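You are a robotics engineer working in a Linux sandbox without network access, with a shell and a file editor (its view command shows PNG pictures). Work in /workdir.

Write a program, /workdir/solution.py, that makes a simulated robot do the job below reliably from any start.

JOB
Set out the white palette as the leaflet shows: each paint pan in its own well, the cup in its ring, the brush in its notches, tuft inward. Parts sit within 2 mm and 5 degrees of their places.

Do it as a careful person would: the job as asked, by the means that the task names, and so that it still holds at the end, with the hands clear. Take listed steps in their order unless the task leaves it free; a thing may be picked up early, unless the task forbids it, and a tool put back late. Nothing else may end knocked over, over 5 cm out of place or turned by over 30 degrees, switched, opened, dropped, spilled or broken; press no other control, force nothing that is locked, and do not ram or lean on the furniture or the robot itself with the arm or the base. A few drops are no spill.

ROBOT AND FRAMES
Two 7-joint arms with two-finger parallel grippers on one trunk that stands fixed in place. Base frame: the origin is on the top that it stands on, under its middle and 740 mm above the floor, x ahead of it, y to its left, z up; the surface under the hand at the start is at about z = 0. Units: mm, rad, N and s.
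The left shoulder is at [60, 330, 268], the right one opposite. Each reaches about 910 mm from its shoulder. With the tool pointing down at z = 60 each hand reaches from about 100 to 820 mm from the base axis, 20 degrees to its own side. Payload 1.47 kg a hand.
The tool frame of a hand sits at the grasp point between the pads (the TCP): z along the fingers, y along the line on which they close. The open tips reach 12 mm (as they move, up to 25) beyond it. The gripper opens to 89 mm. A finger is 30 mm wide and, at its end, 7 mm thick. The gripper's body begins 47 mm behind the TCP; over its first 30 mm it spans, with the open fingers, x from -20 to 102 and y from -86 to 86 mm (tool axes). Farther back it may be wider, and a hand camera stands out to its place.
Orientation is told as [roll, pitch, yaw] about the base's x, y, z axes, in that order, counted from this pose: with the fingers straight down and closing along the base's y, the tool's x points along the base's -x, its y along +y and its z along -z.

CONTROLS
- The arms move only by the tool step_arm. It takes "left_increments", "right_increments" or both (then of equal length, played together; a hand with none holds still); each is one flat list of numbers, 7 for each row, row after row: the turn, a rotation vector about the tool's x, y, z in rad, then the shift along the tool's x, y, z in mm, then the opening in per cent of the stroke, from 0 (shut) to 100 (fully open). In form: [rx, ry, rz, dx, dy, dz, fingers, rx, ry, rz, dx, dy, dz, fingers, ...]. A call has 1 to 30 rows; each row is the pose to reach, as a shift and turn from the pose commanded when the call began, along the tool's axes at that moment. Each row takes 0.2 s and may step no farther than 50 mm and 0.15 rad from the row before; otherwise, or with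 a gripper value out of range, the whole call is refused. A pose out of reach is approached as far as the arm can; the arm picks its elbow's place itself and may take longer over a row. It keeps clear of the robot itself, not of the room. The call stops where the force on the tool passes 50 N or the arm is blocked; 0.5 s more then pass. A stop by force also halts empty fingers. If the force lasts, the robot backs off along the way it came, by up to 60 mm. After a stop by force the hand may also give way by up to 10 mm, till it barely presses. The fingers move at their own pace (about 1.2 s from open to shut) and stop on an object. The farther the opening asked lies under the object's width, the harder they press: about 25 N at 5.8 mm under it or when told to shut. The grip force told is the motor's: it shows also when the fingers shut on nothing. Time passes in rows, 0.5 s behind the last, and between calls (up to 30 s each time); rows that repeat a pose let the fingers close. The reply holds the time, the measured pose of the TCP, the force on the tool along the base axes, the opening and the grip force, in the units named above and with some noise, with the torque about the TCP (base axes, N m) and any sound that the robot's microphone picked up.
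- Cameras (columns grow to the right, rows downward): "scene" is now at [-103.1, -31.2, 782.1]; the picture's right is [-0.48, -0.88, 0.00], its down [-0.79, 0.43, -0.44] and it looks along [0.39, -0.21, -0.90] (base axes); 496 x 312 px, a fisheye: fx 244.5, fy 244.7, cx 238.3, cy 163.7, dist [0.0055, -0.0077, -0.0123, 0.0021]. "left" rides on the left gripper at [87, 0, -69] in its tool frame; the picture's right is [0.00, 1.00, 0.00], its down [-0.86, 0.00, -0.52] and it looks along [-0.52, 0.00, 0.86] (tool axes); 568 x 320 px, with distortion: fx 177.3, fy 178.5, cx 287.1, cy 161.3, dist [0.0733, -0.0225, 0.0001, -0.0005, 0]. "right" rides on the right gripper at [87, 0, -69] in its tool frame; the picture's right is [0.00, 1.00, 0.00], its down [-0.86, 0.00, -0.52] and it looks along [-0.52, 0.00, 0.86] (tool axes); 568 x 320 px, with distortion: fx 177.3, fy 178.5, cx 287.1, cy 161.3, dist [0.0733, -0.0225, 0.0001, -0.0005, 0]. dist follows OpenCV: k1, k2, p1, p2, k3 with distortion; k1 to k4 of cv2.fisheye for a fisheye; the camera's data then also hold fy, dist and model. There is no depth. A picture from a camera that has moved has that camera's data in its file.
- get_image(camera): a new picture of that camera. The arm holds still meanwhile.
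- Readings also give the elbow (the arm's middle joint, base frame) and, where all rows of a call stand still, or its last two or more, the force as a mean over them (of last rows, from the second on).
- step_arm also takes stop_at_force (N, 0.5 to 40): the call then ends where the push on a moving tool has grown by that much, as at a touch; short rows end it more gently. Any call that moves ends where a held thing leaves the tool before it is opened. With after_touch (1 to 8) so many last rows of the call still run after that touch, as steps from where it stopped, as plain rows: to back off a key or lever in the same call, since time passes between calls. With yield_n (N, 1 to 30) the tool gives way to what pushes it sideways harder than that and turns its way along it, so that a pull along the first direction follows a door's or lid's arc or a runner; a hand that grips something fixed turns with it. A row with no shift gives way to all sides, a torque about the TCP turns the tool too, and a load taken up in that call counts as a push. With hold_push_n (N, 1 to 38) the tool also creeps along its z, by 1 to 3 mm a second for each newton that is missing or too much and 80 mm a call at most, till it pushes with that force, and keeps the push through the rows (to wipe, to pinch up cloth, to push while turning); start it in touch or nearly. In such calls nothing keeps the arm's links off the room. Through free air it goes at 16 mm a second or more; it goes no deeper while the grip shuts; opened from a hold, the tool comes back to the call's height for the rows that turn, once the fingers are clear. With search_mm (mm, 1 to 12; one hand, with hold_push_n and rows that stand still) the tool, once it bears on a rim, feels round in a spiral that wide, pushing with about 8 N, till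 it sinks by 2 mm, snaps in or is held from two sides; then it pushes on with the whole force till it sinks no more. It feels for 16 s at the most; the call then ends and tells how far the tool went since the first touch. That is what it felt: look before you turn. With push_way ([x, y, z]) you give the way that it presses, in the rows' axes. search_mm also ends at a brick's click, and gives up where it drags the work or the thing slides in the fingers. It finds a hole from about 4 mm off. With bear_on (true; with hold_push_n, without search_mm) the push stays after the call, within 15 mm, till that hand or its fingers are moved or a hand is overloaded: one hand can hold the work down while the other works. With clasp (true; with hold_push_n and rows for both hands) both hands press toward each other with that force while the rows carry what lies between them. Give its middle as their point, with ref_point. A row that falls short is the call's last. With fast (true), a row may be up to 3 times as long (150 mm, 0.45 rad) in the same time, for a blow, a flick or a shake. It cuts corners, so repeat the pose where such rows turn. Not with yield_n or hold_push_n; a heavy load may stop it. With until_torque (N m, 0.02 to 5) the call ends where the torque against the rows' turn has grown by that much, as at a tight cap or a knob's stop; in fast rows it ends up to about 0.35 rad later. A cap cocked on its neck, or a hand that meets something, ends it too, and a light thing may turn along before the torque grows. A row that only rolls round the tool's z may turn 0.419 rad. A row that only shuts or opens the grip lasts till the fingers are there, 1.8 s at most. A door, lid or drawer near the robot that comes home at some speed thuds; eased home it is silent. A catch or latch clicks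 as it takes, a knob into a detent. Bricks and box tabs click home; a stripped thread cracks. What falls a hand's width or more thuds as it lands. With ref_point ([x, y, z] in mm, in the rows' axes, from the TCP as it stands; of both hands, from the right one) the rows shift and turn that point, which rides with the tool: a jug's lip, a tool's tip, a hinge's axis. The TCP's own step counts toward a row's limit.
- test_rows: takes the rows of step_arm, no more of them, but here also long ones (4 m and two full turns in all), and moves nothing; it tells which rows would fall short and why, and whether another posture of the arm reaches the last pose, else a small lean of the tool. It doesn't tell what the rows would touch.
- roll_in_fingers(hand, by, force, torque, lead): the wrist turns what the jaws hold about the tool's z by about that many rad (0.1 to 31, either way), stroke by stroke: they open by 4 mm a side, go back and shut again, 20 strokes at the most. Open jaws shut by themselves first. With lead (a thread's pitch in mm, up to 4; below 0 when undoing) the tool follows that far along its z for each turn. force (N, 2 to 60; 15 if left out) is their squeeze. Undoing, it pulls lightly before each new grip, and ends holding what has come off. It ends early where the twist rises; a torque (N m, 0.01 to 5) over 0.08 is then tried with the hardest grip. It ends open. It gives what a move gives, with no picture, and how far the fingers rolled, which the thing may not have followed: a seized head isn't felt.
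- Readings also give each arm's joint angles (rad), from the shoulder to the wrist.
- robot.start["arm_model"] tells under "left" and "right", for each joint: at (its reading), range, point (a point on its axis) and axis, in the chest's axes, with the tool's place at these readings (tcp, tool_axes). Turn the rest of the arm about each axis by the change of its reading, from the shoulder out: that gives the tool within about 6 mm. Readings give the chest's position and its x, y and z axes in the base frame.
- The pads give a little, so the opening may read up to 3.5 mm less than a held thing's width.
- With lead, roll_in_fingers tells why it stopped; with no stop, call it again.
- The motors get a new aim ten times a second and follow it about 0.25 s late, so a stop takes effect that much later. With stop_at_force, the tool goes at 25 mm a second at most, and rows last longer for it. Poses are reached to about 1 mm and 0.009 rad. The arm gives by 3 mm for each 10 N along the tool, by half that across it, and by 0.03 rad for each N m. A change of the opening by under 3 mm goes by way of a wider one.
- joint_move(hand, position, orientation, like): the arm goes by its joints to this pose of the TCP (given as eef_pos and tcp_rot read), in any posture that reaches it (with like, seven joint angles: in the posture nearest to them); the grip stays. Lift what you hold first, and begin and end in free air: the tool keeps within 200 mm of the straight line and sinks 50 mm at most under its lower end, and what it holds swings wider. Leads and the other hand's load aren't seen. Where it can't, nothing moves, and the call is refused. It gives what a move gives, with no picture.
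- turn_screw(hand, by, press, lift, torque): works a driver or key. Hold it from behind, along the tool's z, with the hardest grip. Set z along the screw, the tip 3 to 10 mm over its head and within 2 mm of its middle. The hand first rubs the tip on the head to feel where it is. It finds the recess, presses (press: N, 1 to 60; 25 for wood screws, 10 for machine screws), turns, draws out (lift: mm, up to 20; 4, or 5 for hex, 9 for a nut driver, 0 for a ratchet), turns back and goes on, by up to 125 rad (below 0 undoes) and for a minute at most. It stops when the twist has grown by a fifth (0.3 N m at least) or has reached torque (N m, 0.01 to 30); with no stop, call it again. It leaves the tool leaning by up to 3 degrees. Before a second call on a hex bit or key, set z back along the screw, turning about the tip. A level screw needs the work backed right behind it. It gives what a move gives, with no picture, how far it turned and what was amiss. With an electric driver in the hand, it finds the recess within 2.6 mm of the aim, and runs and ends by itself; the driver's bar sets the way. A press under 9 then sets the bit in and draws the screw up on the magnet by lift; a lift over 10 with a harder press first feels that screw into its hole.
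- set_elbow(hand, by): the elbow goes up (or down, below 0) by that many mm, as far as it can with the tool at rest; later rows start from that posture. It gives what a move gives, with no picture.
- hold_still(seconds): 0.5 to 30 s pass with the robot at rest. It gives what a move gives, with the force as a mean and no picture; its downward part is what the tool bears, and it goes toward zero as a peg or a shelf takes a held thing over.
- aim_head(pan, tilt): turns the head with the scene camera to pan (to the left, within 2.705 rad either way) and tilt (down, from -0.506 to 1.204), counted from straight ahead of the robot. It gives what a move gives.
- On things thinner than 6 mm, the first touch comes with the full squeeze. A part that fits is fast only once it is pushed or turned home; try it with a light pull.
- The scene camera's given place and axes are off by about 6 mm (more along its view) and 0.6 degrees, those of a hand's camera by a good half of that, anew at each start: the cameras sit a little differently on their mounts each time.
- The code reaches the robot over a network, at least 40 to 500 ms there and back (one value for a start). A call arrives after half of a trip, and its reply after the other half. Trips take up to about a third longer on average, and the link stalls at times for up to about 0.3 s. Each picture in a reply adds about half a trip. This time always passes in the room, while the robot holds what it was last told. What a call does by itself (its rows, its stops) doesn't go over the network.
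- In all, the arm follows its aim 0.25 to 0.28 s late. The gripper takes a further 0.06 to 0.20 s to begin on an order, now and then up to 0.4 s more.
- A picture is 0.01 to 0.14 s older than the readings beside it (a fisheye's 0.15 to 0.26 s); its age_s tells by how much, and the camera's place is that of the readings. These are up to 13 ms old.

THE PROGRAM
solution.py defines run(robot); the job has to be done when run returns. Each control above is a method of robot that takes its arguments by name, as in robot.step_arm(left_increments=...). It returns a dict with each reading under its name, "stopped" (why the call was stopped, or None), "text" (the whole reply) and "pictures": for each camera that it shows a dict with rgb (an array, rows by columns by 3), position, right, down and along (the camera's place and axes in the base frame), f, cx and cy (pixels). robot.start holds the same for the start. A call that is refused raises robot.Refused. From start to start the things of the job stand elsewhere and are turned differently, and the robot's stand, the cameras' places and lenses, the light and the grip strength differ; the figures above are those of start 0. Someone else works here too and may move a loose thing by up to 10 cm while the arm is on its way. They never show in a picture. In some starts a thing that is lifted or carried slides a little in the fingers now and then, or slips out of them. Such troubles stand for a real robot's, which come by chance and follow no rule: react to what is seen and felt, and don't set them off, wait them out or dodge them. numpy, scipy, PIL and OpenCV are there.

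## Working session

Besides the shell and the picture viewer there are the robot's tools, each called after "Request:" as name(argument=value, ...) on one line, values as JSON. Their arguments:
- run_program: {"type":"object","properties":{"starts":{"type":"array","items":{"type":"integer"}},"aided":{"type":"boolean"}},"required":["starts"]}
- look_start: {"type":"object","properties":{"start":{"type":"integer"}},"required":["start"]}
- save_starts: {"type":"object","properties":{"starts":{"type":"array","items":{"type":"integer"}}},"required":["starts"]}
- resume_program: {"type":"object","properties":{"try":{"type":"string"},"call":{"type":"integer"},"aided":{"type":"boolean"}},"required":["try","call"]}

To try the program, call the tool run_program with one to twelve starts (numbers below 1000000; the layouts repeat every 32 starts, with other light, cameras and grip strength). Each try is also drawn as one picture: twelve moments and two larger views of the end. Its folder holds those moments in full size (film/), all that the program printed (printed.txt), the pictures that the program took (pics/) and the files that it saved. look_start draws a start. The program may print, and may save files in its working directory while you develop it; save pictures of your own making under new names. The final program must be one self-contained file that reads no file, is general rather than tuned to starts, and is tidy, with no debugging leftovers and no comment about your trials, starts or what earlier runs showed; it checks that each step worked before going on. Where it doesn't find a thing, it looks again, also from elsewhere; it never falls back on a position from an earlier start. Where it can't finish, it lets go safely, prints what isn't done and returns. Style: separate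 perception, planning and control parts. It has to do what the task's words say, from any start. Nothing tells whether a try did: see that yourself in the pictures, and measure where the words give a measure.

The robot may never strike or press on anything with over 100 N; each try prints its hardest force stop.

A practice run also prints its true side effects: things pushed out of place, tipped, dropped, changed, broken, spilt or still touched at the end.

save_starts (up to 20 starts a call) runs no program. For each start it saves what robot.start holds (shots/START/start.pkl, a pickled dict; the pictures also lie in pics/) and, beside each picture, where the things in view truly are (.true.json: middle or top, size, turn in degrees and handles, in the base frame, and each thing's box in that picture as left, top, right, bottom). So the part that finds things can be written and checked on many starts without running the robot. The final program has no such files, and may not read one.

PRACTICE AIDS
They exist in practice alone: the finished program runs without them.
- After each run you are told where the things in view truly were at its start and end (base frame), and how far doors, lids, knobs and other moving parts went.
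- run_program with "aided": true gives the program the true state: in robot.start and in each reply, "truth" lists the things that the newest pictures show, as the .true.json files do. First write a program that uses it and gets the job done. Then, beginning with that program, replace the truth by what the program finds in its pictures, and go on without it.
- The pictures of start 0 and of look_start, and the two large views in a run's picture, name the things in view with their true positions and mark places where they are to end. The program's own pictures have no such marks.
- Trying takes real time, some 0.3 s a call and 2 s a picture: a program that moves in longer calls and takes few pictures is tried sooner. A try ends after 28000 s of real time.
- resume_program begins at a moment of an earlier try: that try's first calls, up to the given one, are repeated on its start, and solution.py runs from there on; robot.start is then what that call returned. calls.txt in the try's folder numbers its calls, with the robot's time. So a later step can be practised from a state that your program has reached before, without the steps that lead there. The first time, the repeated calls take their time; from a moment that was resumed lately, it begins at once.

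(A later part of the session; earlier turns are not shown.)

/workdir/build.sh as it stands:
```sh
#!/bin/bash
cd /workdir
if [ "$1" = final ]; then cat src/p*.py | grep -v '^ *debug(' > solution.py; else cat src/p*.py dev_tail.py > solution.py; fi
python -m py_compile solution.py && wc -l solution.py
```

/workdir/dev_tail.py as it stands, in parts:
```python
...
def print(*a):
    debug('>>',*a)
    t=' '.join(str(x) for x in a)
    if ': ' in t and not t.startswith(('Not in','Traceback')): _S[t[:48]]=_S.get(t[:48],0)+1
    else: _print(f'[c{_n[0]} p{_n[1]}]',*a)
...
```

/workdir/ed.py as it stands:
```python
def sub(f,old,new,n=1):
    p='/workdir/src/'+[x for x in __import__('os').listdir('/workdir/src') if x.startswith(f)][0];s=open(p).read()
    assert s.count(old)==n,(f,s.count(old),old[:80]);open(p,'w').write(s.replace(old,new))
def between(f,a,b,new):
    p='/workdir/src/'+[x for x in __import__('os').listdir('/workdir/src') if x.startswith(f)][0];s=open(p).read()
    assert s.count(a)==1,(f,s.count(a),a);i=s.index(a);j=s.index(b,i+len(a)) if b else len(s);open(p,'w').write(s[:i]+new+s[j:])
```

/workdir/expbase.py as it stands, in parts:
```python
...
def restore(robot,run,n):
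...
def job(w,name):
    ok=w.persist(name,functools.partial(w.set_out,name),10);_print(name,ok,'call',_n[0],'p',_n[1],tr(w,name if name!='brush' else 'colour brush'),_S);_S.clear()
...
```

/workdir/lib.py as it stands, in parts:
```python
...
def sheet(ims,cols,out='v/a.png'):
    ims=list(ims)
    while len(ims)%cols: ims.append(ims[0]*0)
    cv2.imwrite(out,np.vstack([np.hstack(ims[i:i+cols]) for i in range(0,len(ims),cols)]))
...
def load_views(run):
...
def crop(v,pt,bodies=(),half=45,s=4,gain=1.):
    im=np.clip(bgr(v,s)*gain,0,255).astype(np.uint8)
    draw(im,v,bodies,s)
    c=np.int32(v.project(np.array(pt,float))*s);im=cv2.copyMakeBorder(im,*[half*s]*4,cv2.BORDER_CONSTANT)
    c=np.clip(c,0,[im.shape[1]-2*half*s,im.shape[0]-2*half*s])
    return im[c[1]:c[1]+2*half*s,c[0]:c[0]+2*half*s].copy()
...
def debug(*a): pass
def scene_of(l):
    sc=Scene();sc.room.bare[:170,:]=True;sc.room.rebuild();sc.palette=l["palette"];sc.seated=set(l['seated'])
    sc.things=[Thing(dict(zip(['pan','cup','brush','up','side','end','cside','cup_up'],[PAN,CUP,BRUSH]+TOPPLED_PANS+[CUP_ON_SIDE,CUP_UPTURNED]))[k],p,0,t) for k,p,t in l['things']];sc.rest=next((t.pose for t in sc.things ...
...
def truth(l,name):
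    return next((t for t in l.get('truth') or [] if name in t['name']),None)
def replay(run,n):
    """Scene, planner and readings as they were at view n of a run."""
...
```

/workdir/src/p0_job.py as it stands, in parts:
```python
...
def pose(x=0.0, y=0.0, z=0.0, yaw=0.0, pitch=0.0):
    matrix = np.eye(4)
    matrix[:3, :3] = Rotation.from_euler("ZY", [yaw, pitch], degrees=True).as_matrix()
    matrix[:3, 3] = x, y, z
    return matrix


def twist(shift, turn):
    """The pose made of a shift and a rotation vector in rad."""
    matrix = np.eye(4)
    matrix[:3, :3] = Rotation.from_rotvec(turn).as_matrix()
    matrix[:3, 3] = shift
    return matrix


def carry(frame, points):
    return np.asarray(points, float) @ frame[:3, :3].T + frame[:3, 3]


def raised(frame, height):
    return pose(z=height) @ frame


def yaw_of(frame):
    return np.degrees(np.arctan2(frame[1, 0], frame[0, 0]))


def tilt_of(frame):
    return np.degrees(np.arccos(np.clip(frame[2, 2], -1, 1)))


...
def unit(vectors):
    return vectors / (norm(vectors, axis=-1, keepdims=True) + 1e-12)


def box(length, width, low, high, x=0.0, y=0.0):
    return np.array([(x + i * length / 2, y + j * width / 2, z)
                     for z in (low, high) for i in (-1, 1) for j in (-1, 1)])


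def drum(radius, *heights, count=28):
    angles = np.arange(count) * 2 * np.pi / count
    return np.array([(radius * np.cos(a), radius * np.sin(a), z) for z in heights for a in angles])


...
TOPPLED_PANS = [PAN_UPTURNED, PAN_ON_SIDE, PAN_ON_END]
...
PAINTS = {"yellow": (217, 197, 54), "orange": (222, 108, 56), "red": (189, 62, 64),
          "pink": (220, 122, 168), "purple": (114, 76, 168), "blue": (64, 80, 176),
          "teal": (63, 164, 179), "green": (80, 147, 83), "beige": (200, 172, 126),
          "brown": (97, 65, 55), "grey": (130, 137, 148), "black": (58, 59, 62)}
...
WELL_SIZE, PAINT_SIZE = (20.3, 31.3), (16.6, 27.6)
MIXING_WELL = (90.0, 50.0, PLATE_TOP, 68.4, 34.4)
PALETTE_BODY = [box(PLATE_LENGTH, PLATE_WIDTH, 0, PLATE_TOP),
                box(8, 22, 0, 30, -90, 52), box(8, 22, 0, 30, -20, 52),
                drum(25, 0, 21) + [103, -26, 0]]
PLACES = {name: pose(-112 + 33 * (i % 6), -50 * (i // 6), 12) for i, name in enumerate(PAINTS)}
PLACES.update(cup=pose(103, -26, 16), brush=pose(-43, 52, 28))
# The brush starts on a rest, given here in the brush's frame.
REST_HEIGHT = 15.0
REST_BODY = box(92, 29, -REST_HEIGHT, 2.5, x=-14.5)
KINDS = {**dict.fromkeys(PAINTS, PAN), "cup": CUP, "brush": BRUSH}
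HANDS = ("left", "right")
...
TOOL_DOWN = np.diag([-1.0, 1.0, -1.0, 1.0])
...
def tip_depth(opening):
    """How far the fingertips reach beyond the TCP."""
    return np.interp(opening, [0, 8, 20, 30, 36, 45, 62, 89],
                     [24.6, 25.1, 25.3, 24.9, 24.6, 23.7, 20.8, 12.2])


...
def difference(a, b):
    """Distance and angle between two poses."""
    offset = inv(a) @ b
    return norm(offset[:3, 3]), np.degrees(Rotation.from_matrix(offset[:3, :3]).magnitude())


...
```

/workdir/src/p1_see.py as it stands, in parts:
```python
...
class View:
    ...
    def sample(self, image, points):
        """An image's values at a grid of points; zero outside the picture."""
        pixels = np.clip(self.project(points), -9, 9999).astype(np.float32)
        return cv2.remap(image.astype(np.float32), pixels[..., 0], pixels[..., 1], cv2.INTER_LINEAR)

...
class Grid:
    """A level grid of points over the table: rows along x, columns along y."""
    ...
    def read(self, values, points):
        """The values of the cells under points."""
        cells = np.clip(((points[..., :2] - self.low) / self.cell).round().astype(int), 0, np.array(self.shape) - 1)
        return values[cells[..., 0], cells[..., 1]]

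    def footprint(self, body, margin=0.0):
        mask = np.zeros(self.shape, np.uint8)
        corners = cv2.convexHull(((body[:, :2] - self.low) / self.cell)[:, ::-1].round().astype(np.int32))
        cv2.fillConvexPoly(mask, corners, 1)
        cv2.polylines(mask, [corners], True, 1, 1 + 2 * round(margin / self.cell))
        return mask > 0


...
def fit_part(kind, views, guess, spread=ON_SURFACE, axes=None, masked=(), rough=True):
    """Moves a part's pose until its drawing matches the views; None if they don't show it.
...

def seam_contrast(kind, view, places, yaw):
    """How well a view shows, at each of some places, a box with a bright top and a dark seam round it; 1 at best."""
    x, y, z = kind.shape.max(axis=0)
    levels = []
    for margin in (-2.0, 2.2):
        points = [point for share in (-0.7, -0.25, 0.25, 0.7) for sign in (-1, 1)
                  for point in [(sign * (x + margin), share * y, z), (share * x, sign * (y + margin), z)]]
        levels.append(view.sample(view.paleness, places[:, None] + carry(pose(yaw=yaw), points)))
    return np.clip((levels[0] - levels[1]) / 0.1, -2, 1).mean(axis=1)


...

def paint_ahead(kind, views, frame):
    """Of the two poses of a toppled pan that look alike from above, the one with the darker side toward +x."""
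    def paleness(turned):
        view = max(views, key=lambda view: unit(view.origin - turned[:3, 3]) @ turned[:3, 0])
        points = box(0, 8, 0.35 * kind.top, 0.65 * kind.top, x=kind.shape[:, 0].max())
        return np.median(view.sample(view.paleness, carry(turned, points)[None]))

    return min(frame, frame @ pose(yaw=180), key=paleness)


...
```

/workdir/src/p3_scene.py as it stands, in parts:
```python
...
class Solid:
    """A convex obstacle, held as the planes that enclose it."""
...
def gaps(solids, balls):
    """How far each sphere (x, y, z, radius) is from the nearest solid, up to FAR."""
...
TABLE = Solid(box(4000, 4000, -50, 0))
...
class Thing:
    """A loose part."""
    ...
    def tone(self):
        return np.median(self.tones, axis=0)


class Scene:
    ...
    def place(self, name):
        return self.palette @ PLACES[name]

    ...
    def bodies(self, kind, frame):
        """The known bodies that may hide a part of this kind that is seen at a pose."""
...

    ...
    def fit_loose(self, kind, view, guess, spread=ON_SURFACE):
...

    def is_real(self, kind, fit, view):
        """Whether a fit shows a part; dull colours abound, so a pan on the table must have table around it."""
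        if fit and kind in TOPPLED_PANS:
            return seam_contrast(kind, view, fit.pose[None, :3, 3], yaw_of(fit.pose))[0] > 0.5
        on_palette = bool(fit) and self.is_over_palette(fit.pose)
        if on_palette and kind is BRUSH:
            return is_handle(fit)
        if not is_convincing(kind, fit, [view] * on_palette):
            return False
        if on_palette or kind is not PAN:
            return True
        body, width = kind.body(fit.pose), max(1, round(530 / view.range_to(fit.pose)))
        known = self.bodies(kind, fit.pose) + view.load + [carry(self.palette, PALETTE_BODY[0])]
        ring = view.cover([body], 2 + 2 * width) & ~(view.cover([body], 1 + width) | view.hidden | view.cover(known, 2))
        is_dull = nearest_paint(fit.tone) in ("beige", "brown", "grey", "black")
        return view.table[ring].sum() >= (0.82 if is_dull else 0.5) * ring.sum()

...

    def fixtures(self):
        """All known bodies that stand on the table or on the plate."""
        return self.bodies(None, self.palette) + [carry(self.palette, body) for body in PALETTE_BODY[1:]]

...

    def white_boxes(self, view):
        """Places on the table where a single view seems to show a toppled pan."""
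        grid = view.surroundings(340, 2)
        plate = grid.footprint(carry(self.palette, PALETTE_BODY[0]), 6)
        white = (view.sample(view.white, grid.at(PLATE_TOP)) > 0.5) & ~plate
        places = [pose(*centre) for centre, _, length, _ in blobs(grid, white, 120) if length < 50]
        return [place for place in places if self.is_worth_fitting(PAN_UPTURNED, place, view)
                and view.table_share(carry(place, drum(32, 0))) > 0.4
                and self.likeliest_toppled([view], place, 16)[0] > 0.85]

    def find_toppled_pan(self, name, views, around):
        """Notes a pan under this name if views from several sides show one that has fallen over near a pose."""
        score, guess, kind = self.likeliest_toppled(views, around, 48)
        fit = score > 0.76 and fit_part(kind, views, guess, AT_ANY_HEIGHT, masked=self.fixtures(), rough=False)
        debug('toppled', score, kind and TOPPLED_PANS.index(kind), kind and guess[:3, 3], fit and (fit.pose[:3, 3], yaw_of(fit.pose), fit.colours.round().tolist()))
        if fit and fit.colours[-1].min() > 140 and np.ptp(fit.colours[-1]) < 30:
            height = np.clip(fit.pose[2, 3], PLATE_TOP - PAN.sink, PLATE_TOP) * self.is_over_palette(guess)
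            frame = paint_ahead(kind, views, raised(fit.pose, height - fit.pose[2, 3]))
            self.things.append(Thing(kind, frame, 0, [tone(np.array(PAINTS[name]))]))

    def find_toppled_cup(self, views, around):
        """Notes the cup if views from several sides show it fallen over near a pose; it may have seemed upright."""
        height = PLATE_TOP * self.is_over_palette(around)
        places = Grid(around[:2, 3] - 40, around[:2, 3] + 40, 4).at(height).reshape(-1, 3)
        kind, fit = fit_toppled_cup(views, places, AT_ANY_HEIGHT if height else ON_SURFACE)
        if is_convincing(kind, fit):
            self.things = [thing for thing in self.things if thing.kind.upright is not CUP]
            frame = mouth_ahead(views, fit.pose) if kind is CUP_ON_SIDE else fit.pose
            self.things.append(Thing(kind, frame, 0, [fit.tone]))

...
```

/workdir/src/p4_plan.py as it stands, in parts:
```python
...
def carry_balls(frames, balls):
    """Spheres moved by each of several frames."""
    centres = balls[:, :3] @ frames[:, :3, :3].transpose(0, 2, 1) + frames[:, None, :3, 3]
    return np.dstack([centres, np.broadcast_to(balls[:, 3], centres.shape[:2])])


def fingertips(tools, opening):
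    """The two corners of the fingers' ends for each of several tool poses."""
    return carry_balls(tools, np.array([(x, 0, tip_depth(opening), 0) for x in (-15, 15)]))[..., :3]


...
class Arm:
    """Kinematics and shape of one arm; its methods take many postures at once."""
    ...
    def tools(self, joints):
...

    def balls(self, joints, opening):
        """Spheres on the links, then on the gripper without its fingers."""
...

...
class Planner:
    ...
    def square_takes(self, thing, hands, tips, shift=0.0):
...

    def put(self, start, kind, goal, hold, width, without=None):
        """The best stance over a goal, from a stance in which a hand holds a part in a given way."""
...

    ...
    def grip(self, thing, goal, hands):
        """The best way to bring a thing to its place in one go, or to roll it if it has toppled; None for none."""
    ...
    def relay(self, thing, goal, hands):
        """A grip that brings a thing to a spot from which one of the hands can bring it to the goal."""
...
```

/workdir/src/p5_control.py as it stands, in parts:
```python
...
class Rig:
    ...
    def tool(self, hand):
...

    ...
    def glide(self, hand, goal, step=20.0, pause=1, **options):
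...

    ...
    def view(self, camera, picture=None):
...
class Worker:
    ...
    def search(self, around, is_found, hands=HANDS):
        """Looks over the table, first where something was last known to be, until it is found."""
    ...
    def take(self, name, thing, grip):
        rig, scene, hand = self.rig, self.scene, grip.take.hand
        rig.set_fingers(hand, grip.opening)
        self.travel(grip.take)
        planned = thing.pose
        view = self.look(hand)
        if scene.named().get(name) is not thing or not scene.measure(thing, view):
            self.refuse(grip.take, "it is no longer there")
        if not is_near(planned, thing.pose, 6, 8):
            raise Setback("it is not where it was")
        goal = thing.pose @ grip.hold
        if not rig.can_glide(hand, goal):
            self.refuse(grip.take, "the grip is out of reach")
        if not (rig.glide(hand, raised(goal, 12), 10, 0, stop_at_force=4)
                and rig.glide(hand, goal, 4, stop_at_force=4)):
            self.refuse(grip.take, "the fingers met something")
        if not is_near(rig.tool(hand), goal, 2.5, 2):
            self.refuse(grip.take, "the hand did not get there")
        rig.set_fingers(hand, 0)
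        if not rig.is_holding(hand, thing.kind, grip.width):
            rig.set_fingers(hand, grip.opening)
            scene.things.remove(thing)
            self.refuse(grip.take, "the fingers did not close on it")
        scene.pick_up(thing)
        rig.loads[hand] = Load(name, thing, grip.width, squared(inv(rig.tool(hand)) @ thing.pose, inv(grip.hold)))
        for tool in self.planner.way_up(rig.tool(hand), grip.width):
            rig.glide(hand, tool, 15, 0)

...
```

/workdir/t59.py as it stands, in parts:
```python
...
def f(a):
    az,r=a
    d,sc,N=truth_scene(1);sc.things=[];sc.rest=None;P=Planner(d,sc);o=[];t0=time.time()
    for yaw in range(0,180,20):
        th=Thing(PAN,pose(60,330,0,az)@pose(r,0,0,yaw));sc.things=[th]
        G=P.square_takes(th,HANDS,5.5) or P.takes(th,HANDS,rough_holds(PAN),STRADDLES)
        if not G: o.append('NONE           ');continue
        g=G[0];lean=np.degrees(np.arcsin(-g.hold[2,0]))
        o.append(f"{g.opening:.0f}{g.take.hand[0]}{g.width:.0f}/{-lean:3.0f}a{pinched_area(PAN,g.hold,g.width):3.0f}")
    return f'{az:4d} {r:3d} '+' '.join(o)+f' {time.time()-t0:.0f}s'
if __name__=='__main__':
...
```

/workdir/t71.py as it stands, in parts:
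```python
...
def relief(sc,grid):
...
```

View /workdir/v/a.png

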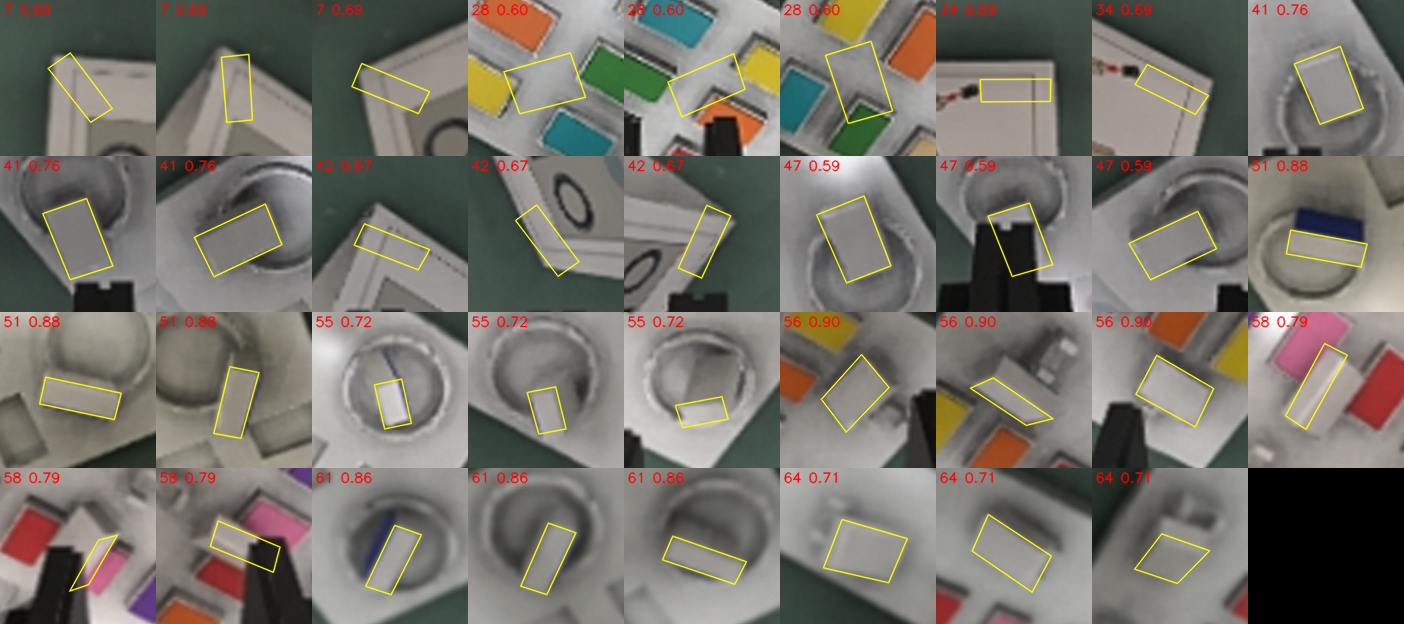

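```bash
cd /workdir; python - <<'EOF'
from ed import *
sub('p0','''def raised(frame, height):''','''def carry_each(frames, points):
    """Points moved by each of several frames."""
    return np.asarray(points, float) @ frames[:, :3, :3].transpose(0, 2, 1) + frames[:, None, :3, 3]


def raised(frame, height):''')
sub('p4','''    centres = balls[:, :3] @ frames[:, :3, :3].transpose(0, 2, 1) + frames[:, None, :3, 3]
''','''    centres = carry_each(frames, balls[:, :3])
''')
sub('p4','''    return carry_balls(tools, np.array([(x, 0, tip_depth(opening), 0) for x in (-15, 15)]))[..., :3]
''','''    return carry_each(tools, [(x, 0, tip_depth(opening)) for x in (-15, 15)])
''')
sub('p0','''PLACES.update(cup=pose(103, -26, 16), brush=pose(-43, 52, 28))
''','''PLACES.update(cup=pose(103, -26, 16), brush=pose(-43, 52, 28))
HOLLOW_FLOORS = [carry(PLACES["cup"], drum(20.5, 0)), box(*MIXING_WELL[3:], 12, 12, *MIXING_WELL[:2]),
                 *[carry(PLACES[name], box(*WELL_SIZE, 0, 0)) for name in PAINTS]]
''')
between('p1','def seam_contrast(','def paint_ahead(','''def seam_contrast(kind, views, frames):
    """How well views show, at each of some poses, a box with a bright top and a dark seam round it; 1 at best."""
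    x, y, z = kind.shape.max(axis=0)
    levels = []
    for margin in (-2.0, 2.2):
        points = carry_each(frames, [point for share in (-0.7, -0.25, 0.25, 0.7) for sign in (-1, 1)
                                     for point in [(sign * (x + margin), share * y, z),
                                                   (share * x, sign * (y + margin), z)]])
        levels.append(np.hstack([view.sample(np.where(view.hidden, np.nan, view.paleness), points) for view in views]))
    steps = np.clip((levels[0] - levels[1]) / 0.1, -2, 1)
    return np.nansum(steps, axis=1) / np.maximum(np.isfinite(steps).sum(axis=1), 0.8 * steps.shape[1])


SLOPES = np.array([slope for slope in itertools.product((0, -0.25, 0.25, -0.55, 0.55, -1, 1), repeat=2)
                   if norm(slope) < 1.1])
SLANTS = np.array([twist(0, np.arctan(np.hypot(a, b)) * unit(np.array([b, -a, 0]))) for a, b in SLOPES])


def resting_poses(kind, grid, heights, places, yaw):
    """How a box comes to lie at each of some places on uneven ground: at the slope that lets it sink lowest."""
    x, y, _ = kind.shape.max(axis=0) - 1.5
    sole = np.array(list(itertools.product(np.linspace(-x, x, 5), np.linspace(-y, y, 7))))
    ground = grid.read(heights, places[:, None] + sole @ pose(yaw=-yaw)[:2, :2])
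    levels = np.array([(ground - sole @ slope).max(axis=1) for slope in SLOPES]).T
    best = (levels + 1.5 * norm(SLOPES, axis=1)).argmin(axis=1)
    frames = pose(yaw=yaw) @ SLANTS[best]
    frames[:, :3, 3] = np.c_[places, levels[np.arange(len(best)), best]]
    return frames


def suggest_toppled(kind, views, grid, heights, places):
    """How well views show a toppled pan at the best of some places on uneven ground, and its pose."""
    frames = np.array([resting_poses(kind, grid, heights, places, yaw) for yaw in range(0, 180, 12)])
    scores = np.array([seam_contrast(kind, views, row) for row in frames])
    return scores.max(), frames.reshape(-1, 4, 4)[scores.argmax()]


''')
sub('p3','''            return seam_contrast(kind, view, fit.pose[None, :3, 3], yaw_of(fit.pose))[0] > 0.5
''','''            return seam_contrast(kind, [view], fit.pose[None])[0] > 0.45
''')
between('p3','    def fixtures(self):','    def white_boxes(','''    def relief(self, grid):
        """The height of all that is known over each cell of a grid."""
        heights = np.zeros(grid.shape)
        for body in [carry(self.palette, body) for body in PALETTE_BODY + HOLLOW_FLOORS] + self.bodies(None, self.palette):
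            heights[grid.footprint(body)] = body[:, 2].max()
        return heights

    def likeliest_toppled(self, views, around, reach):
        """Score, pose and kind of the toppled pan that views show best near a pose."""
        grid, places = (Grid(around[:2, 3] - size, around[:2, 3] + size, cell) for size, cell in [(reach + 20, 1), (reach, 2)])
        heights, places = self.relief(grid), places.xy.reshape(-1, 2)
        return max(((*suggest_toppled(kind, views, grid, heights, places), kind) for kind in TOPPLED_PANS),
                   key=lambda suggestion: suggestion[0])

''')
between('p3','''        score, guess, kind = self.likeliest_toppled(views, around, 48)''','''    def find_toppled_cup(''','''        score, guess, kind = self.likeliest_toppled(views, around, 48)
        fit = score > 0.65 and fit_part(kind, views, guess, rough=False)
        debug('toppled', score, TOPPLED_PANS.index(kind), guess[:3, 3], tilt_of(guess), fit and (fit.pose[:3, 3], yaw_of(fit.pose), seam_contrast(kind, views, fit.pose[None]), fit.colours.round().tolist()))
        is_white = fit and fit.colours[-1].min() > 140 and np.ptp(fit.colours[-1]) < 30
        if is_white and seam_contrast(kind, views, fit.pose[None])[0] > 0.68:
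            self.things.append(Thing(kind, paint_ahead(kind, views, fit.pose), 0, [tone(np.array(PAINTS[name]))]))

''')
EOF
cat > t75.py <<'EOF'
from lib import *
import lib
C=pickle.load(open('cases2.pkl','rb'))
def one(n):
    c=C[n];sc=scene_of(c['l']);sc.things=[t for t in sc.things if not any(norm(t.pose[:2,3]-o['centre'][:2])<15 for o in c['top'])]
    log=[];lib.debug=lambda *a:log.append(a);k=len(sc.things);t0=time.time()
    sc.find_toppled_pan('red',c['views'],pose(*c['at']));a=log[0]
    r=f"{n} {'T' if c['top'] else '-'} {a[1]:.2f} k{a[2]} t{a[4]:.0f} {a[5] and a[5][2]}"
    if len(sc.things)>k:
        t=sc.things[-1];ctr=carry(t.pose,[0,0,t.kind.top/2]);r+=f" FOUND {min([round(float(norm(ctr-t['centre'])),1) for t in c['top']],default=None)}"
    return r
if __name__=='__main__':
  from multiprocessing import Pool
  with Pool(2) as p: R=p.map(one,range(len(C)))
  print(' | '.join(R))
EOF
time OMP_NUM_THREADS=1 python t75.py
```

```text
0 T 1.00 k0 t0 [1.] FOUND 0.9 | 1 - 0.59 k2 t0 False | 2 - 0.42 k2 t0 False | 3 - 0.58 k0 t0 False | 4 - 0.52 k2 t0 False | 5 - 0.39 k0 t0 False | 6 - 0.67 k2 t0 [0.31] | 7 - 0.66 k1 t0 [0.45] | 8 - 0.56 k2 t0 False | 9 - 0.44 k2 t0 False | 10 - 0.53 k1 t0 False | 11 - 0.61 k2 t0 False | 12 T 0.97 k0 t0 [0.96] FOUND 0.8 | 13 T 1.00 k0 t0 [1.] FOUND 0.9 | 14 T 1.00 k0 t0 [1.] FOUND 0.9 | 15 T 1.00 k0 t0 [1.] FOUND 0.6 | 16 - 0.39 k2 t0 False | 17 T 1.00 k1 t0 [1.] FOUND 1.1 | 18 T 1.00 k1 t0 [1.] FOUND 0.6 | 19 T 1.00 k1 t0 [1.] FOUND 0.8 | 20 T 1.00 k1 t0 [1.] FOUND 0.7 | 21 T 1.00 k1 t0 [1.] FOUND 0.7 | 22 T 1.00 k1 t0 [1.] FOUND 0.8 | 23 T 1.00 k1 t0 [1.] FOUND 0.8 | 24 T 1.00 k1 t0 [1.] FOUND 0.6 | 25 T 1.00 k1 t0 [1.] FOUND 0.7 | 26 - 0.53 k0 t0 False | 27 - 0.64 k1 t0 False | 28 - 0.58 k0 t14 False | 29 - 0.60 k0 t0 False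 | 30 - 0.59 k2 t0 False | 31 - 0.57 k1 t0 False | 32 - 0.60 k0 t0 False | 33 - 0.58 k0 t0 False | 34 - 0.69 k1 t0 [0.61] | 35 T 1.00 k0 t0 [1.] FOUND 0.8 | 36 T 1.00 k1 t0 [1.] FOUND 0.7 | 37 - 0.48 k2 t0 False | 38 - 0.45 k2 t0 False | 39 T 1.00 k0 t0 [1.] FOUND 0.6 | 40 T 1.00 k0 t0 [1.] FOUND 1.0 | 41 T 0.81 k0 t14 [0.81] FOUND 1.6 | 42 - 0.64 k1 t0 False | 43 - 0.57 k2 t19 False | 44 - 0.58 k1 t0 False | 45 - 0.60 k2 t29 False | 46 - 0.43 k2 t0 False | 47 T 0.58 k0 t14 False | 48 - 0.56 k0 t0 False | 49 T 0.80 k0 t14 [0.83] FOUND 0.8 | 50 - 0.24 k1 t0 False | 51 T 0.84 k1 t0 [0.87] FOUND 1.1 | 52 T 1.00 k0 t0 [1.] FOUND 0.7 | 53 T 1.00 k0 t29 [1.] FOUND 0.7 | 54 T 0.98 k1 t14 [0.97] FOUND 1.4 | 55 T 0.81 k2 t0 [0.76] FOUND 3.8 | 56 T 0.78 k0 t45 [0.69] FOUND 3.2 | 57 T 0.88 k1 t0 [0.92] FOUND 0.6 | 58 T 0.76 k0 t29 [0.77] FOUND 3.4 | 59 T 0.97 k0 t0 [0.95] FOUND 1.1 | 60 T 0.99 k0 t0 [1.] FOUND 0.9 | 61 T 0.85 k1 t0 [0.86] FOUND 1.3 | 62 T 0.93 k0 t0 [0.95] FOUND 0.5 | 63 T 0.85 k1 t0 [0.86] FOUND 0.8 | 64 T 0.66 k0 t29 [0.57] | 65 T 0.99 k0 t0 [0.98] FOUND 0.9
real	0m59.317s
user	1m43.730s
sys	0m2.001s
```

```bash
cd /workdir; python - <<'EOF'
from ed import *
sub('p5','''        if not (rig.glide(hand, raised(goal, 12), 10, 0, stop_at_force=4)
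''','''        if not (rig.glide(hand, thing.pose @ raised(grip.hold, 12), 10, 0, stop_at_force=4)
''')
sub('p3','''        heights = np.zeros(grid.shape)
        for body in [carry(self.palette, body) for body in PALETTE_BODY + HOLLOW_FLOORS] + self.bodies(None, self.palette):
''','''        heights, palette = np.zeros(grid.shape), [carry(self.palette, body) for body in PALETTE_BODY + HOLLOW_FLOORS]
        for body in palette + self.bodies(None, self.palette):
''')
sub('p3','''        grid, places = (Grid(around[:2, 3] - size, around[:2, 3] + size, cell) for size, cell in [(reach + 20, 1), (reach, 2)])
        heights, places = self.relief(grid), places.xy.reshape(-1, 2)
''','''        centre = around[:2, 3]
        grid = Grid(centre - reach - 20, centre + reach + 20, 1)
        heights, places = self.relief(grid), Grid(centre - reach, centre + reach, 2).xy.reshape(-1, 2)
''')
EOF
cat > t76.py <<'EOF'
from lib import *
import lib
C=pickle.load(open('cases2.pkl','rb'))
def one(n):
    c=C[n];L,sc,P=replay(c['run'],c['p']-1);sc.things=[t for t in sc.things if not any(norm(t.pose[:2,3]-o['centre'][:2])<15 for o in c['top'])]
    k=len(sc.things);name=c['top'][0]['name'].split()[0]
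    sc.find_toppled_pan(name,c['views'],pose(*c['at']))
    if len(sc.things)==k: return f'{n} not found'
    t=sc.things[-1];t0=time.time();sq=P.square_takes(t,HANDS,t.kind.tips);g=P.relay(t,sc.place(name),HANDS)
    return f"{n} tilt {tilt_of(t.pose):.0f} k{TOPPLED_PANS.index(t.kind)} sq {len(sq)} "+(f"w{g.width} cost {g.take.cost:.1f} {g.put.cost:.1f} hold {g.hold[:3,3]} tooltilt {tilt_of(g.take.tool@TOOL_DOWN):.0f}" if g else 'NONE')+f' {time.time()-t0:.0f}s'
if __name__=='__main__':
  from multiprocessing import Pool
  with Pool(2) as p: R=p.map(one,[41,51,52,53,54,55,56,57,58,59,60,61,62,63,65])
  print('\n'.join(R))
EOF
time OMP_NUM_THREADS=1 python t76.py
```

```text
41 tilt 14 k0 sq 11 w19.0 cost 2.3 0.1 hold [-0.   -1.42 32.15] tooltilt 2 1s
51 tilt 0 k1 sq 58 w30.0 cost 2.0 0.2 hold [-1.5   0.   32.77] tooltilt 12 3s
52 tilt 0 k0 sq 70 w19.0 cost 0.3 0.4 hold [ 0.    0.   30.28] tooltilt 0 4s
53 tilt 29 k0 sq 10 w30.0 cost 5.5 0.2 hold [ 7.    0.   32.51] tooltilt 16 3s
54 tilt 14 k1 sq 31 w30.0 cost 1.0 0.2 hold [ 0.   0.  30.9] tooltilt 14 2s
55 tilt 0 k2 sq 42 w19.0 cost 0.1 0.5 hold [ 0.    0.   42.28] tooltilt 0 3s
56 tilt 45 k0 sq 11 w30.0 cost 4.8 1.0 hold [ 0.   0.  29.9] tooltilt 45 2s
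57 tilt 0 k1 sq 70 w11.0 cost 0.4 0.4 hold [ 0.    0.   31.15] tooltilt 0 4s
58 tilt 29 k0 sq 21 w30.0 cost 2.6 1.5 hold [ 1.5  -0.   31.77] tooltilt 41 3s
59 tilt 0 k0 sq 64 w30.0 cost 0.3 0.1 hold [ 0.   0.  29.9] tooltilt 0 4s
60 tilt 0 k0 sq 74 w19.0 cost 0.1 0.1 hold [ 0.    0.   30.78] tooltilt 0 3s
61 tilt 0 k1 sq 33 w30.0 cost 3.5 0.4 hold [ 0.   0.  30.9] tooltilt 0 2s
62 tilt 0 k0 sq 29 w19.0 cost 2.7 0.3 hold [ 0.   -0.49 33.55] tooltilt 25 4s
63 tilt 0 k1 sq 53 w11.0 cost 2.7 0.1 hold [ 0.   -0.43 34.43] tooltilt 25 3s
65 tilt 0 k0 sq 56 w30.0 cost 2.2 0.2 hold [-1.5   0.   31.77] tooltilt 12 5s
real	0m42.963s
user	1m19.747s
sys	0m1.830s
```

```bash
cd /workdir; sed -n 60,75p runs/042_start75/calls.txt | cut -c1-140; grep -n "p2[2-7]\]" runs/042_start75/debug.txt | head; cat > exp13.py <<'EOF'

def run(robot):
    w=restore(robot,'042_start75',23);w.rig.last_known['yellow']=pose(329,579,80)
    job(w,'yellow');job(w,'orange')
EOF
./build.sh; cat expbase.py exp13.py >> solution.py; tail -3 runs/047_start73/calls.txt | cut -c1-120; tail -3 runs/046_start69/calls.txt | cut -c1-120
```

```text
60 113.6 s get_image
61 115.2 s test_rows
62 117.6 s step_arm
63 119.3 s step_arm
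64 121.2 s step_arm
65 122.6 s step_arm
66 124.7 s joint_move
67 125.9 s joint_move
68 126.0 s get_image
69 132.3 s joint_move
70 132.4 s get_image
71 135.5 s joint_move
72 138.2 s joint_move
73 138.4 s get_image
74 141.2 s joint_move
75 141.3 s get_image
3:[c66 p22] STOP joint_move left [328.6, 581.1, 107.5] stopped (left hand): the held thing left the tool; the commanded pose is now the measured one
4:[c66 p22] >> yellow: it left the fingers
5:[c75 p26] toppled 0.5035002 1 [368.6 611.1  15. ] False
2424 solution.py
350 627.2 s get_image
351 630.1 s joint_move
352 630.2 s get_image
355 596.7 s joint_move
356 598.2 s joint_move
357 598.2 s get_image
```

Request:
resume_program(try="042_start75", call=67, aided=true)

```text
start 75: the program ran to its end; ended at 573 s after 256 calls; force stops 0; side effects: none; picture: runs/049_start75/film.png
truly, at the start (base frame, mm): watercolour palette middle [325.0, 483.0, 15.0], turned 93.0 degrees; yellow paint pan middle [155.0, 781.0, 6.0], turned 89.0 degrees; orange paint pan middle [104.0, 580.0, 6.0], turned -18.0 degrees; red paint pan middle [144.0, 142.0, 6.0], turned -27.0 degrees; pink paint pan middle [225.0, 787.0, 6.0], turned -174.0 degrees; purple paint pan middle [198.0, 356.0, 6.0], turned 10.0 degrees; blue paint pan middle [295.0, 244.0, 6.0], turned -91.0 degrees; teal paint pan middle [174.0, 525.0, 6.0], turned -27.0 degrees; green paint pan middle [124.0, 416.0, 6.0], turned -106.0 degrees; beige paint pan middle [166.0, 596.0, 6.0], turned -173.0 degrees; brown paint pan middle [122.0, 649.0, 6.0], turned 135.0 degrees; grey paint pan middle [411.0, 731.0, 6.0], turned -87.0 degrees; black paint pan middle [179.0, 217.0, 6.0], turned -104.0 degrees; small water cup middle [370.0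, 674.0, 17.0], turned -136.0 degrees; watercolour brush middle [377.0, 191.0, 15.0], turned -3.0 degrees; easel mast middle [360.0, 20.0, 6.0], turned 0.0 degrees
truly, at the end (base frame, mm): watercolour palette middle [325.0, 483.0, 15.0], turned 93.0 degrees; yellow paint pan middle [330.0, 372.0, 18.0], turned 93.0 degrees; orange paint pan middle [329.0, 404.0, 18.0], turned -88.0 degrees; red paint pan middle [144.0, 142.0, 6.0], turned -27.0 degrees; pink paint pan middle [225.0, 787.0, 6.0], turned -174.0 degrees; purple paint pan middle [198.0, 356.0, 6.0], turned 10.0 degrees; blue paint pan middle [295.0, 244.0, 6.0], turned -91.0 degrees; teal paint pan middle [174.0, 525.0, 6.0], turned -27.0 degrees; green paint pan middle [124.0, 416.0, 6.0], turned -106.0 degrees; beige paint pan middle [166.0, 596.0, 6.0], turned -173.0 degrees; brown paint pan middle [122.0, 649.0, 6.0], turned 135.0 degrees; black paint pan middle [179.0, 217.0, 6.0], turned -104.0 degrees; small water cup middle [370.0, 674.0, 17.0], turned -136.0 degrees; watercolour brush middle [377.0, 191.0, 15.0], turned -3.0 degrees; palette leaflet middle [554.0, 479.0, 133.0], turned -96.0 degrees; brush rest middle [375.0, 177.0, 9.0], turned -93.0 degrees
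yellow True call 228 p 39 ([330.0, 372.0, 18.0], 93.0, 0) {'yellow: it is no longer there': 1, 'yellow: it left the fingers': 2, 'yellow: it did not get down to the table': 1}
orange True call 253 p 45 ([329.0, 404.0, 18.0], -88.0, 0) {}
```

```bash
cd /workdir; cut -c1-220 runs/049_start75/debug.txt | head -50
```

```text
[c9 p4] toppled 0.8809778080430142 0 [331.  593.   19.9] 14.036243467870356 (array([331.2, 593.3,  19.8]), np.float64(80.36665944749197), array([0.9]), [[117.0, 116.0, 115.0], [194.0, 192.0, 193.0]])
[c9 p4] TAKE yellow [331.2 593.3  19.8] 80 left w 19.0 lean 2 cost 2.3 0.1 things 14
[c12 p5] >> yellow: it is no longer there
[c21 p9] toppled 0.7069387435913086 0 [331.2 593.3  19.9] 14.036243467870356 (array([331.2, 592.8,  19.9]), np.float64(81.23416671399244), array([0.7]), [[113.0, 115.0, 114.0], [179.0, 176.0, 176.0]])
[c21 p9] TAKE yellow [331.2 592.8  19.9] 81 left w 19.0 lean 2 cost 2.7 0.1 things 14
[c36 p11] TAKE yellow [260. 700.   0.] 81 left w 30.0 lean 60 cost 6.5 2.5 things 14
[c55 p13] TAKE yellow [339.3 819.1   0. ] 81 left w 30.0 lean 25 cost 3.5 2.9 things 14
[c73 p15] TAKE yellow [420.9 859.8   0. ] 81 left w 19 lean 0 cost 0.1 0.6 things 14
[c86 p16] POSTURE left 0.81
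[c86 p16] STOP joint_move left [318.0, 459.1, 105.8] stopped (left hand): the held thing left the tool; the commanded pose is now the measured one
[c86 p16] >> yellow: it left the fingers
[c95 p20] toppled 0.9994542439778645 0 [334.  467.1  16. ] 8.537736462515939e-07 (array([334.2, 467.8,  16. ]), np.float64(166.00249206342548), array([1.]), [[97.0, 97.0, 95.0], [196.0, 193.0, 194.0]])
[c95 p20] TAKE yellow [334.2 467.8  16. ] -14 left w 30.0 lean 0 cost 0.2 0.1 things 14
[c110 p22] TAKE yellow [259.3 700.1   0. ] 31 left w 30.0 lean 25 cost 3.4 2.1 things 14
[c127 p24] TAKE yellow [340.1 820.6   0. ] 31 left w 30.0 lean 25 cost 3.5 1.3 things 14
[c146 p26] TAKE yellow [420.6 860.4   0. ] 31 left w 19 lean 0 cost 0.1 0.6 things 14
[c158 p27] STOP joint_move left [303.2, 493.4, 109.8] stopped (left hand): the held thing left the tool; the commanded pose is now the measured one
[c158 p27] >> yellow: it left the fingers
[c167 p31] toppled 0.921345211210705 1 [297.2 493.4  16. ] 0.0 (array([296.4, 493.4,  16. ]), np.float64(57.59397876040154), array([0.9]), [[102.0, 104.0, 88.0], [191.0, 190.0, 186.0]])
[c167 p31] TAKE yellow [296.4 493.4  16. ] -122 left w 30.0 lean 0 cost 0.3 0.1 things 14
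[c182 p33] TAKE yellow [260.1 699.9   0. ] -77 left w 30.0 lean 30 cost 6.1 3.7 things 14
[c195 p35] STOP step_arm left [344.7, 800.4, 34.4] stopped in row 5 (left hand): the force on the tool changed by as much as was asked; the commanded pose now lies on the 
[c195 p35] >> yellow: it did not get down to the table
[c198 p35] REFUSED joint_move it found no way there; nothing [203.3 604.8 187.8] [-1.73, -0.17, 0.0, 2.58, 0.9, 1.46, -2.49]
[c208 p36] TAKE yellow [339.8 819.7   0. ] -17 left w 19 lean 0 cost 0.1 0.6 things 14
[c222 p38] seat yellow (0, 0)
[c225 p38] lower [ 0.2 -1.   0.1]
[c228 p39] fit yellow 1 (array([0.5, 0.1, 0. ]), array([0.5, 0.2]), 0.92, True, [[67, 66, 63], [151, 148, 137], [153, 134, 39]])
[c231 p42] TAKE orange [105.2 580.8   0. ] 163 left w 30 lean 0 cost 0.9 0.8 things 13
[c245 p44] seat orange (0, 0)
[c248 p44] lower [-0.  -0.3  2.7]
[c249 p44] press [0.4, -1.8, 7.2] None
[c250 p44] pressed [0.3 0.5 0.1] 0.1 [1.2, 1.8, 3.5]
[c253 p45] fit orange 1 (array([-0.2,  0.2,  0. ]), array([0.3, 0. ]), 0.95, True, [[89, 88, 88], [184, 161, 152], [170, 85, 44]])
```

```bash
cd /workdir; grep -E "^\[c(18[2-9]|19[0-9]|20[0-8]) " runs/049_start75/moves.txt | sed 's/ q\[.*\] dq/ dq/' | cut -c1-170; cat > t77.py <<'EOF'
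from lib import *
L=load_views('049_start75')
ims=[]
for p in (4,9):
    l=L[p];sc=scene_of(l);v=l['v'];t=[t for t in sc.things if t.kind.rolled][0]
    fit=sc.fit_loose(t.kind,v,t.pose)
    print(p,seam_contrast(t.kind,[v],np.array([t.pose,fit.pose])),difference(t.pose,fit.pose),fit.score)
    ims.append(crop(v,t.pose[:3,3],[carry(t.pose,t.kind.layers[1]),carry(fit.pose,t.kind.layers[1])],half=40))
for p in (33,34,35):
    l=L[p];v=l['v'];t=truth(l,'yellow');print(p,t and (t['centre'],t['yaw'],t['tilt']),l['last']['left_eef_pos'],l['last']['left_tcp_rot'],l['last']['left_gripper_width'])
    ims.append(crop(v,t['centre'] if t else v.tool[:3,3],v.load,half=40))
sheet(ims,5)
EOF
python t77.py
```

```text
[c182 p33] t455.8 step_arm left [259.4, 700.5, 88.7] w35.9 F[0.6, 0.0, 0.3] dq0.00  
[c183 p33] t457.4 step_arm left [259.4, 700.6, 88.6] w43.9 F[0.3, 0.5, -0.5] dq0.00  
[c184 p33] t460.4 joint_move left [263.8, 682.7, 86.4] w43.9 F[-0.3, -0.2, 0.2] dq0.22  
[c187 p34] t464.5 step_arm left [265.3, 681.4, 42.3] w43.9 F[0.1, 0.6, 0.4] dq0.00  
[c188 p34] t466.0 step_arm left [263.9, 681.1, 31.7] w43.9 F[0.8, -0.2, 0.3] dq0.00  
[c189 p34] t467.8 step_arm left [263.9, 681.1, 31.8] w30.1 F[1.0, -0.1, -0.3] dq0.00  
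[c190 p34] t469.4 step_arm left [264.2, 680.7, 86.3] w30.1 F[-0.2, 0.9, -0.5] dq0.00  
[c191 p34] t472.5 joint_move left [286.2, 740.5, 79.3] w30.1 F[0.0, -0.6, -1.2] dq0.03  
[c192 p34] t475.5 joint_move left [344.9, 798.8, 77.5] w30.1 F[-0.2, 0.2, -0.6] dq0.03  
[c195 p35] t479.5 step_arm left [344.7, 800.4, 34.4] w30.1 F[0.2, 0.3, 0.2] dq0.00 stopped in row 5 (left hand): the force on the tool changed by as much as was asked; th
[c196 p35] t481.3 step_arm left [344.8, 799.7, 89.1] w30.1 F[0.6, 0.5, 0.4] dq0.00  
[c197 p35] t486.5 joint_move left [77.9, 649.3, 83.0] w30.1 F[0.0, -0.9, 0.1] dq0.10  
[c199 p35] t488.9 joint_move left [130.8, 570.2, 105.7] w30.1 F[-0.4, 1.0, -0.6] dq0.10  
[c200 p35] t491.3 joint_move left [203.7, 605.3, 187.9] w30.1 F[-0.1, -0.3, 0.3] dq0.09  
[c201 p35] t492.8 joint_move left [245.0, 731.9, 157.5] w30.1 F[-0.8, 0.5, 0.3] dq0.05  
[c202 p35] t494.1 joint_move left [319.0, 826.9, 78.0] w30.1 F[0.3, 0.5, -0.1] dq0.02  
[c205 p36] t498.6 step_arm left [318.8, 826.8, 31.2] w30.1 F[0.3, -0.6, -0.3] dq0.00  
[c206 p36] t500.6 step_arm left [318.5, 826.3, 25.4] w30.1 F[-0.2, 0.8, 1.2] dq0.00 stopped in row 7 (left hand): the force on the tool changed by as much as was asked; t
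[c207 p36] t502.2 step_arm left [318.7, 826.4, 25.4] w36.1 F[0.1, -0.5, 0.7] dq0.00  
[c208 p36] t504.1 step_arm left [319.0, 825.3, 81.6] w36.1 F[-1.1, -0.7, 0.3] dq0.00  
4 [0.34 0.33] (np.float64(0.36552606957021344), np.float64(1.8633759024499141)) 0.8683384057420663
9 [ 0.99 -0.37] (np.float64(3.90734005353013), np.float64(6.8225082459255395)) 0.8641267785141289
33 ([260.0, 699.0, 10.0], -78.0, 90) [263.8, 682.7, 86.4] [0.003, -0.526, 1.785] 43.9
34 ([340.0, 820.0, 59.0], -77.0, 1) [344.9, 798.8, 77.5] [-0.009, 1.047, -1.356] 30.1
35 ([340.0, 820.0, 59.0], 163.0, 1) [319.0, 826.9, 78.0] [-0.007, 1.047, 2.838] 30.1
```

View /workdir/v/a.png

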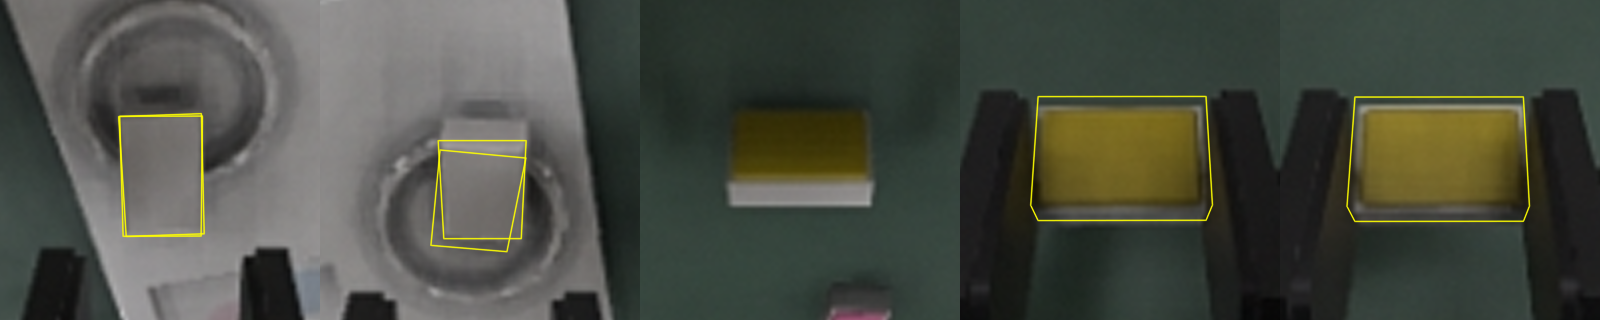

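```bash
cd /workdir; grep "^\[c195 " runs/049_start75/moves.txt | cut -c1-400; cat > t78.py <<'EOF'
from lib import *
L=load_views('049_start75');l=L[34];sc=scene_of(l)
d=pickle.load(open('shots/11/start.pkl','rb'));arm=Arm('left',d)
import re
line=[x for x in open('runs/049_start75/moves.txt') if x.startswith('[c195 ')][0]
q=np.array(eval(re.search(r'q(\[.*?\])',line).group(1)))
T=arm.tools(q[None])[0];print(T[:3,3],T[:3,2],T[:3,0])
B=arm.balls(q[None],30)[0]
for t in sc.things:
    g=gaps([Solid(t.kind.shape,t.pose)],B)
    if g.min()<60: print(t.pose[:3,3],t.kind.top,g.argmin(),g.min(),carry(inv(T),t.pose@[0,0,t.kind.top,1])[:3] if 0 else carry(inv(T),carry(t.pose,[0,0,t.kind.top])))
print('table',gaps([TABLE],B).min(),gaps([TABLE],B).argmin(),len(B))
print('pal',gaps([Solid(b,sc.palette) for b in PALETTE_BODY],B).min())
print([ (t['name'],t['centre']) for m in L for t in m['truth'] or [] if 'leaflet' in t['name'] or 'grey' in t['name']][:6])
EOF
python t78.py
```

```text
[c195 p35] t479.5 step_arm left [344.7, 800.4, 34.4] w30.1 F[0.2, 0.3, 0.2] q[-0.749, 0.529, -0.037, 2.178, -1.843, 0.848, 2.665] dq0.00 stopped in row 5 (left hand): the force on the tool changed by as much as was asked; the commanded pose now lies on the row's line, as far along as the tool got 
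[344.55 800.95  34.5 ] [-0.19  0.84 -0.5 ] [-0.11  0.49  0.87]
[124.45 415.69   0.  ] 10.5 0 41.890639503167506 [-183.97 -299.16 -272.22]
[370.33 673.98   0.  ] 34 24 17.448145642741906 [ -65.35   -2.62 -111.83]
[409.6  729.34   0.  ] 10.5 26 33.98851206600523 [-63.1   47.7  -60.64]
table -15.0 0 30
pal 61.27278789513079
[('grey paint pan', [411.0, 731.0, 6.0]), ('palette leaflet', [554.0, 479.0, 133.0]), ('easel leaflet', [549.0, -350.0, 133.0]), ('grey paint pan', [411.0, 731.0, 6.0]), ('palette leaflet', [554.0, 479.0, 133.0]), ('easel leaflet', [549.0, -350.0, 133.0])]
```

```bash
cd /workdir; cat > t79.py <<'EOF'
from lib import *
import re
res=[]
for f in sorted(glob.glob('runs/0[34]*/moves.txt')):
    s=int(f.split('start')[1].split('/')[0])%32
    d=pickle.load(open(f'shots/{s}/start.pkl','rb'));arms={h:Arm(h,d) for h in HANDS}
    for line in open(f):
        m=re.search(r'(left|right) (\[.*?\]) w.*?q(\[.*?\])',line)
        if not m or eval(m.group(2))[2]>40: continue
        T=arms[m.group(1)].tools(np.array([eval(m.group(3))]))[0];z=eval(m.group(2))[2]
        if T[2,0]>.7: res.append([(z+T[2,2]*zz)/T[2,0] for zz in(-60,-95,-130,-170)]+[f[5:16],line[:10],'stopped' in line])
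res.sort(key=lambda r:r[1])
for r in res[:6]: print(np.array(r[:4]),r[4:])
EOF
python t79.py; ls runs/049_start75/film | head -20; python - <<'EOF'
import os;os.chdir('/workdir')
import sys;sys.path.insert(0,'.')
from lib import *
print(open('runs/049_start75/calls.txt').read().split('\n')[258:264])
EOF
```

```text
[47.06 59.74 72.43 86.92] ['036_start33', '[c484 p88]', False]
[47.17 59.85 72.53 87.03] ['036_start33', '[c485 p88]', False]
[47.32 59.97 72.62 87.08] ['036_start33', '[c178 p38]', False]
[47.41 60.11 72.81 87.33] ['036_start33', '[c177 p38]', False]
[47.47 60.15 72.82 87.31] ['036_start33', '[c176 p38]', False]
[48.29 61.   73.71 88.24] ['036_start33', '[c486 p88]', False]
00_0s.png
01_24s.png
02_52s.png
03_106s.png
04_135s.png
05_169s.png
06_212s.png
07_264s.png
08_330s.png
09_431s.png
10_536s.png
11_573s.png
['259 475.5 s joint_move', '260 475.6 s get_image', '261 476.7 s test_rows', '262 479.5 s step_arm', '263 481.3 s step_arm', '264 486.5 s joint_move']
```

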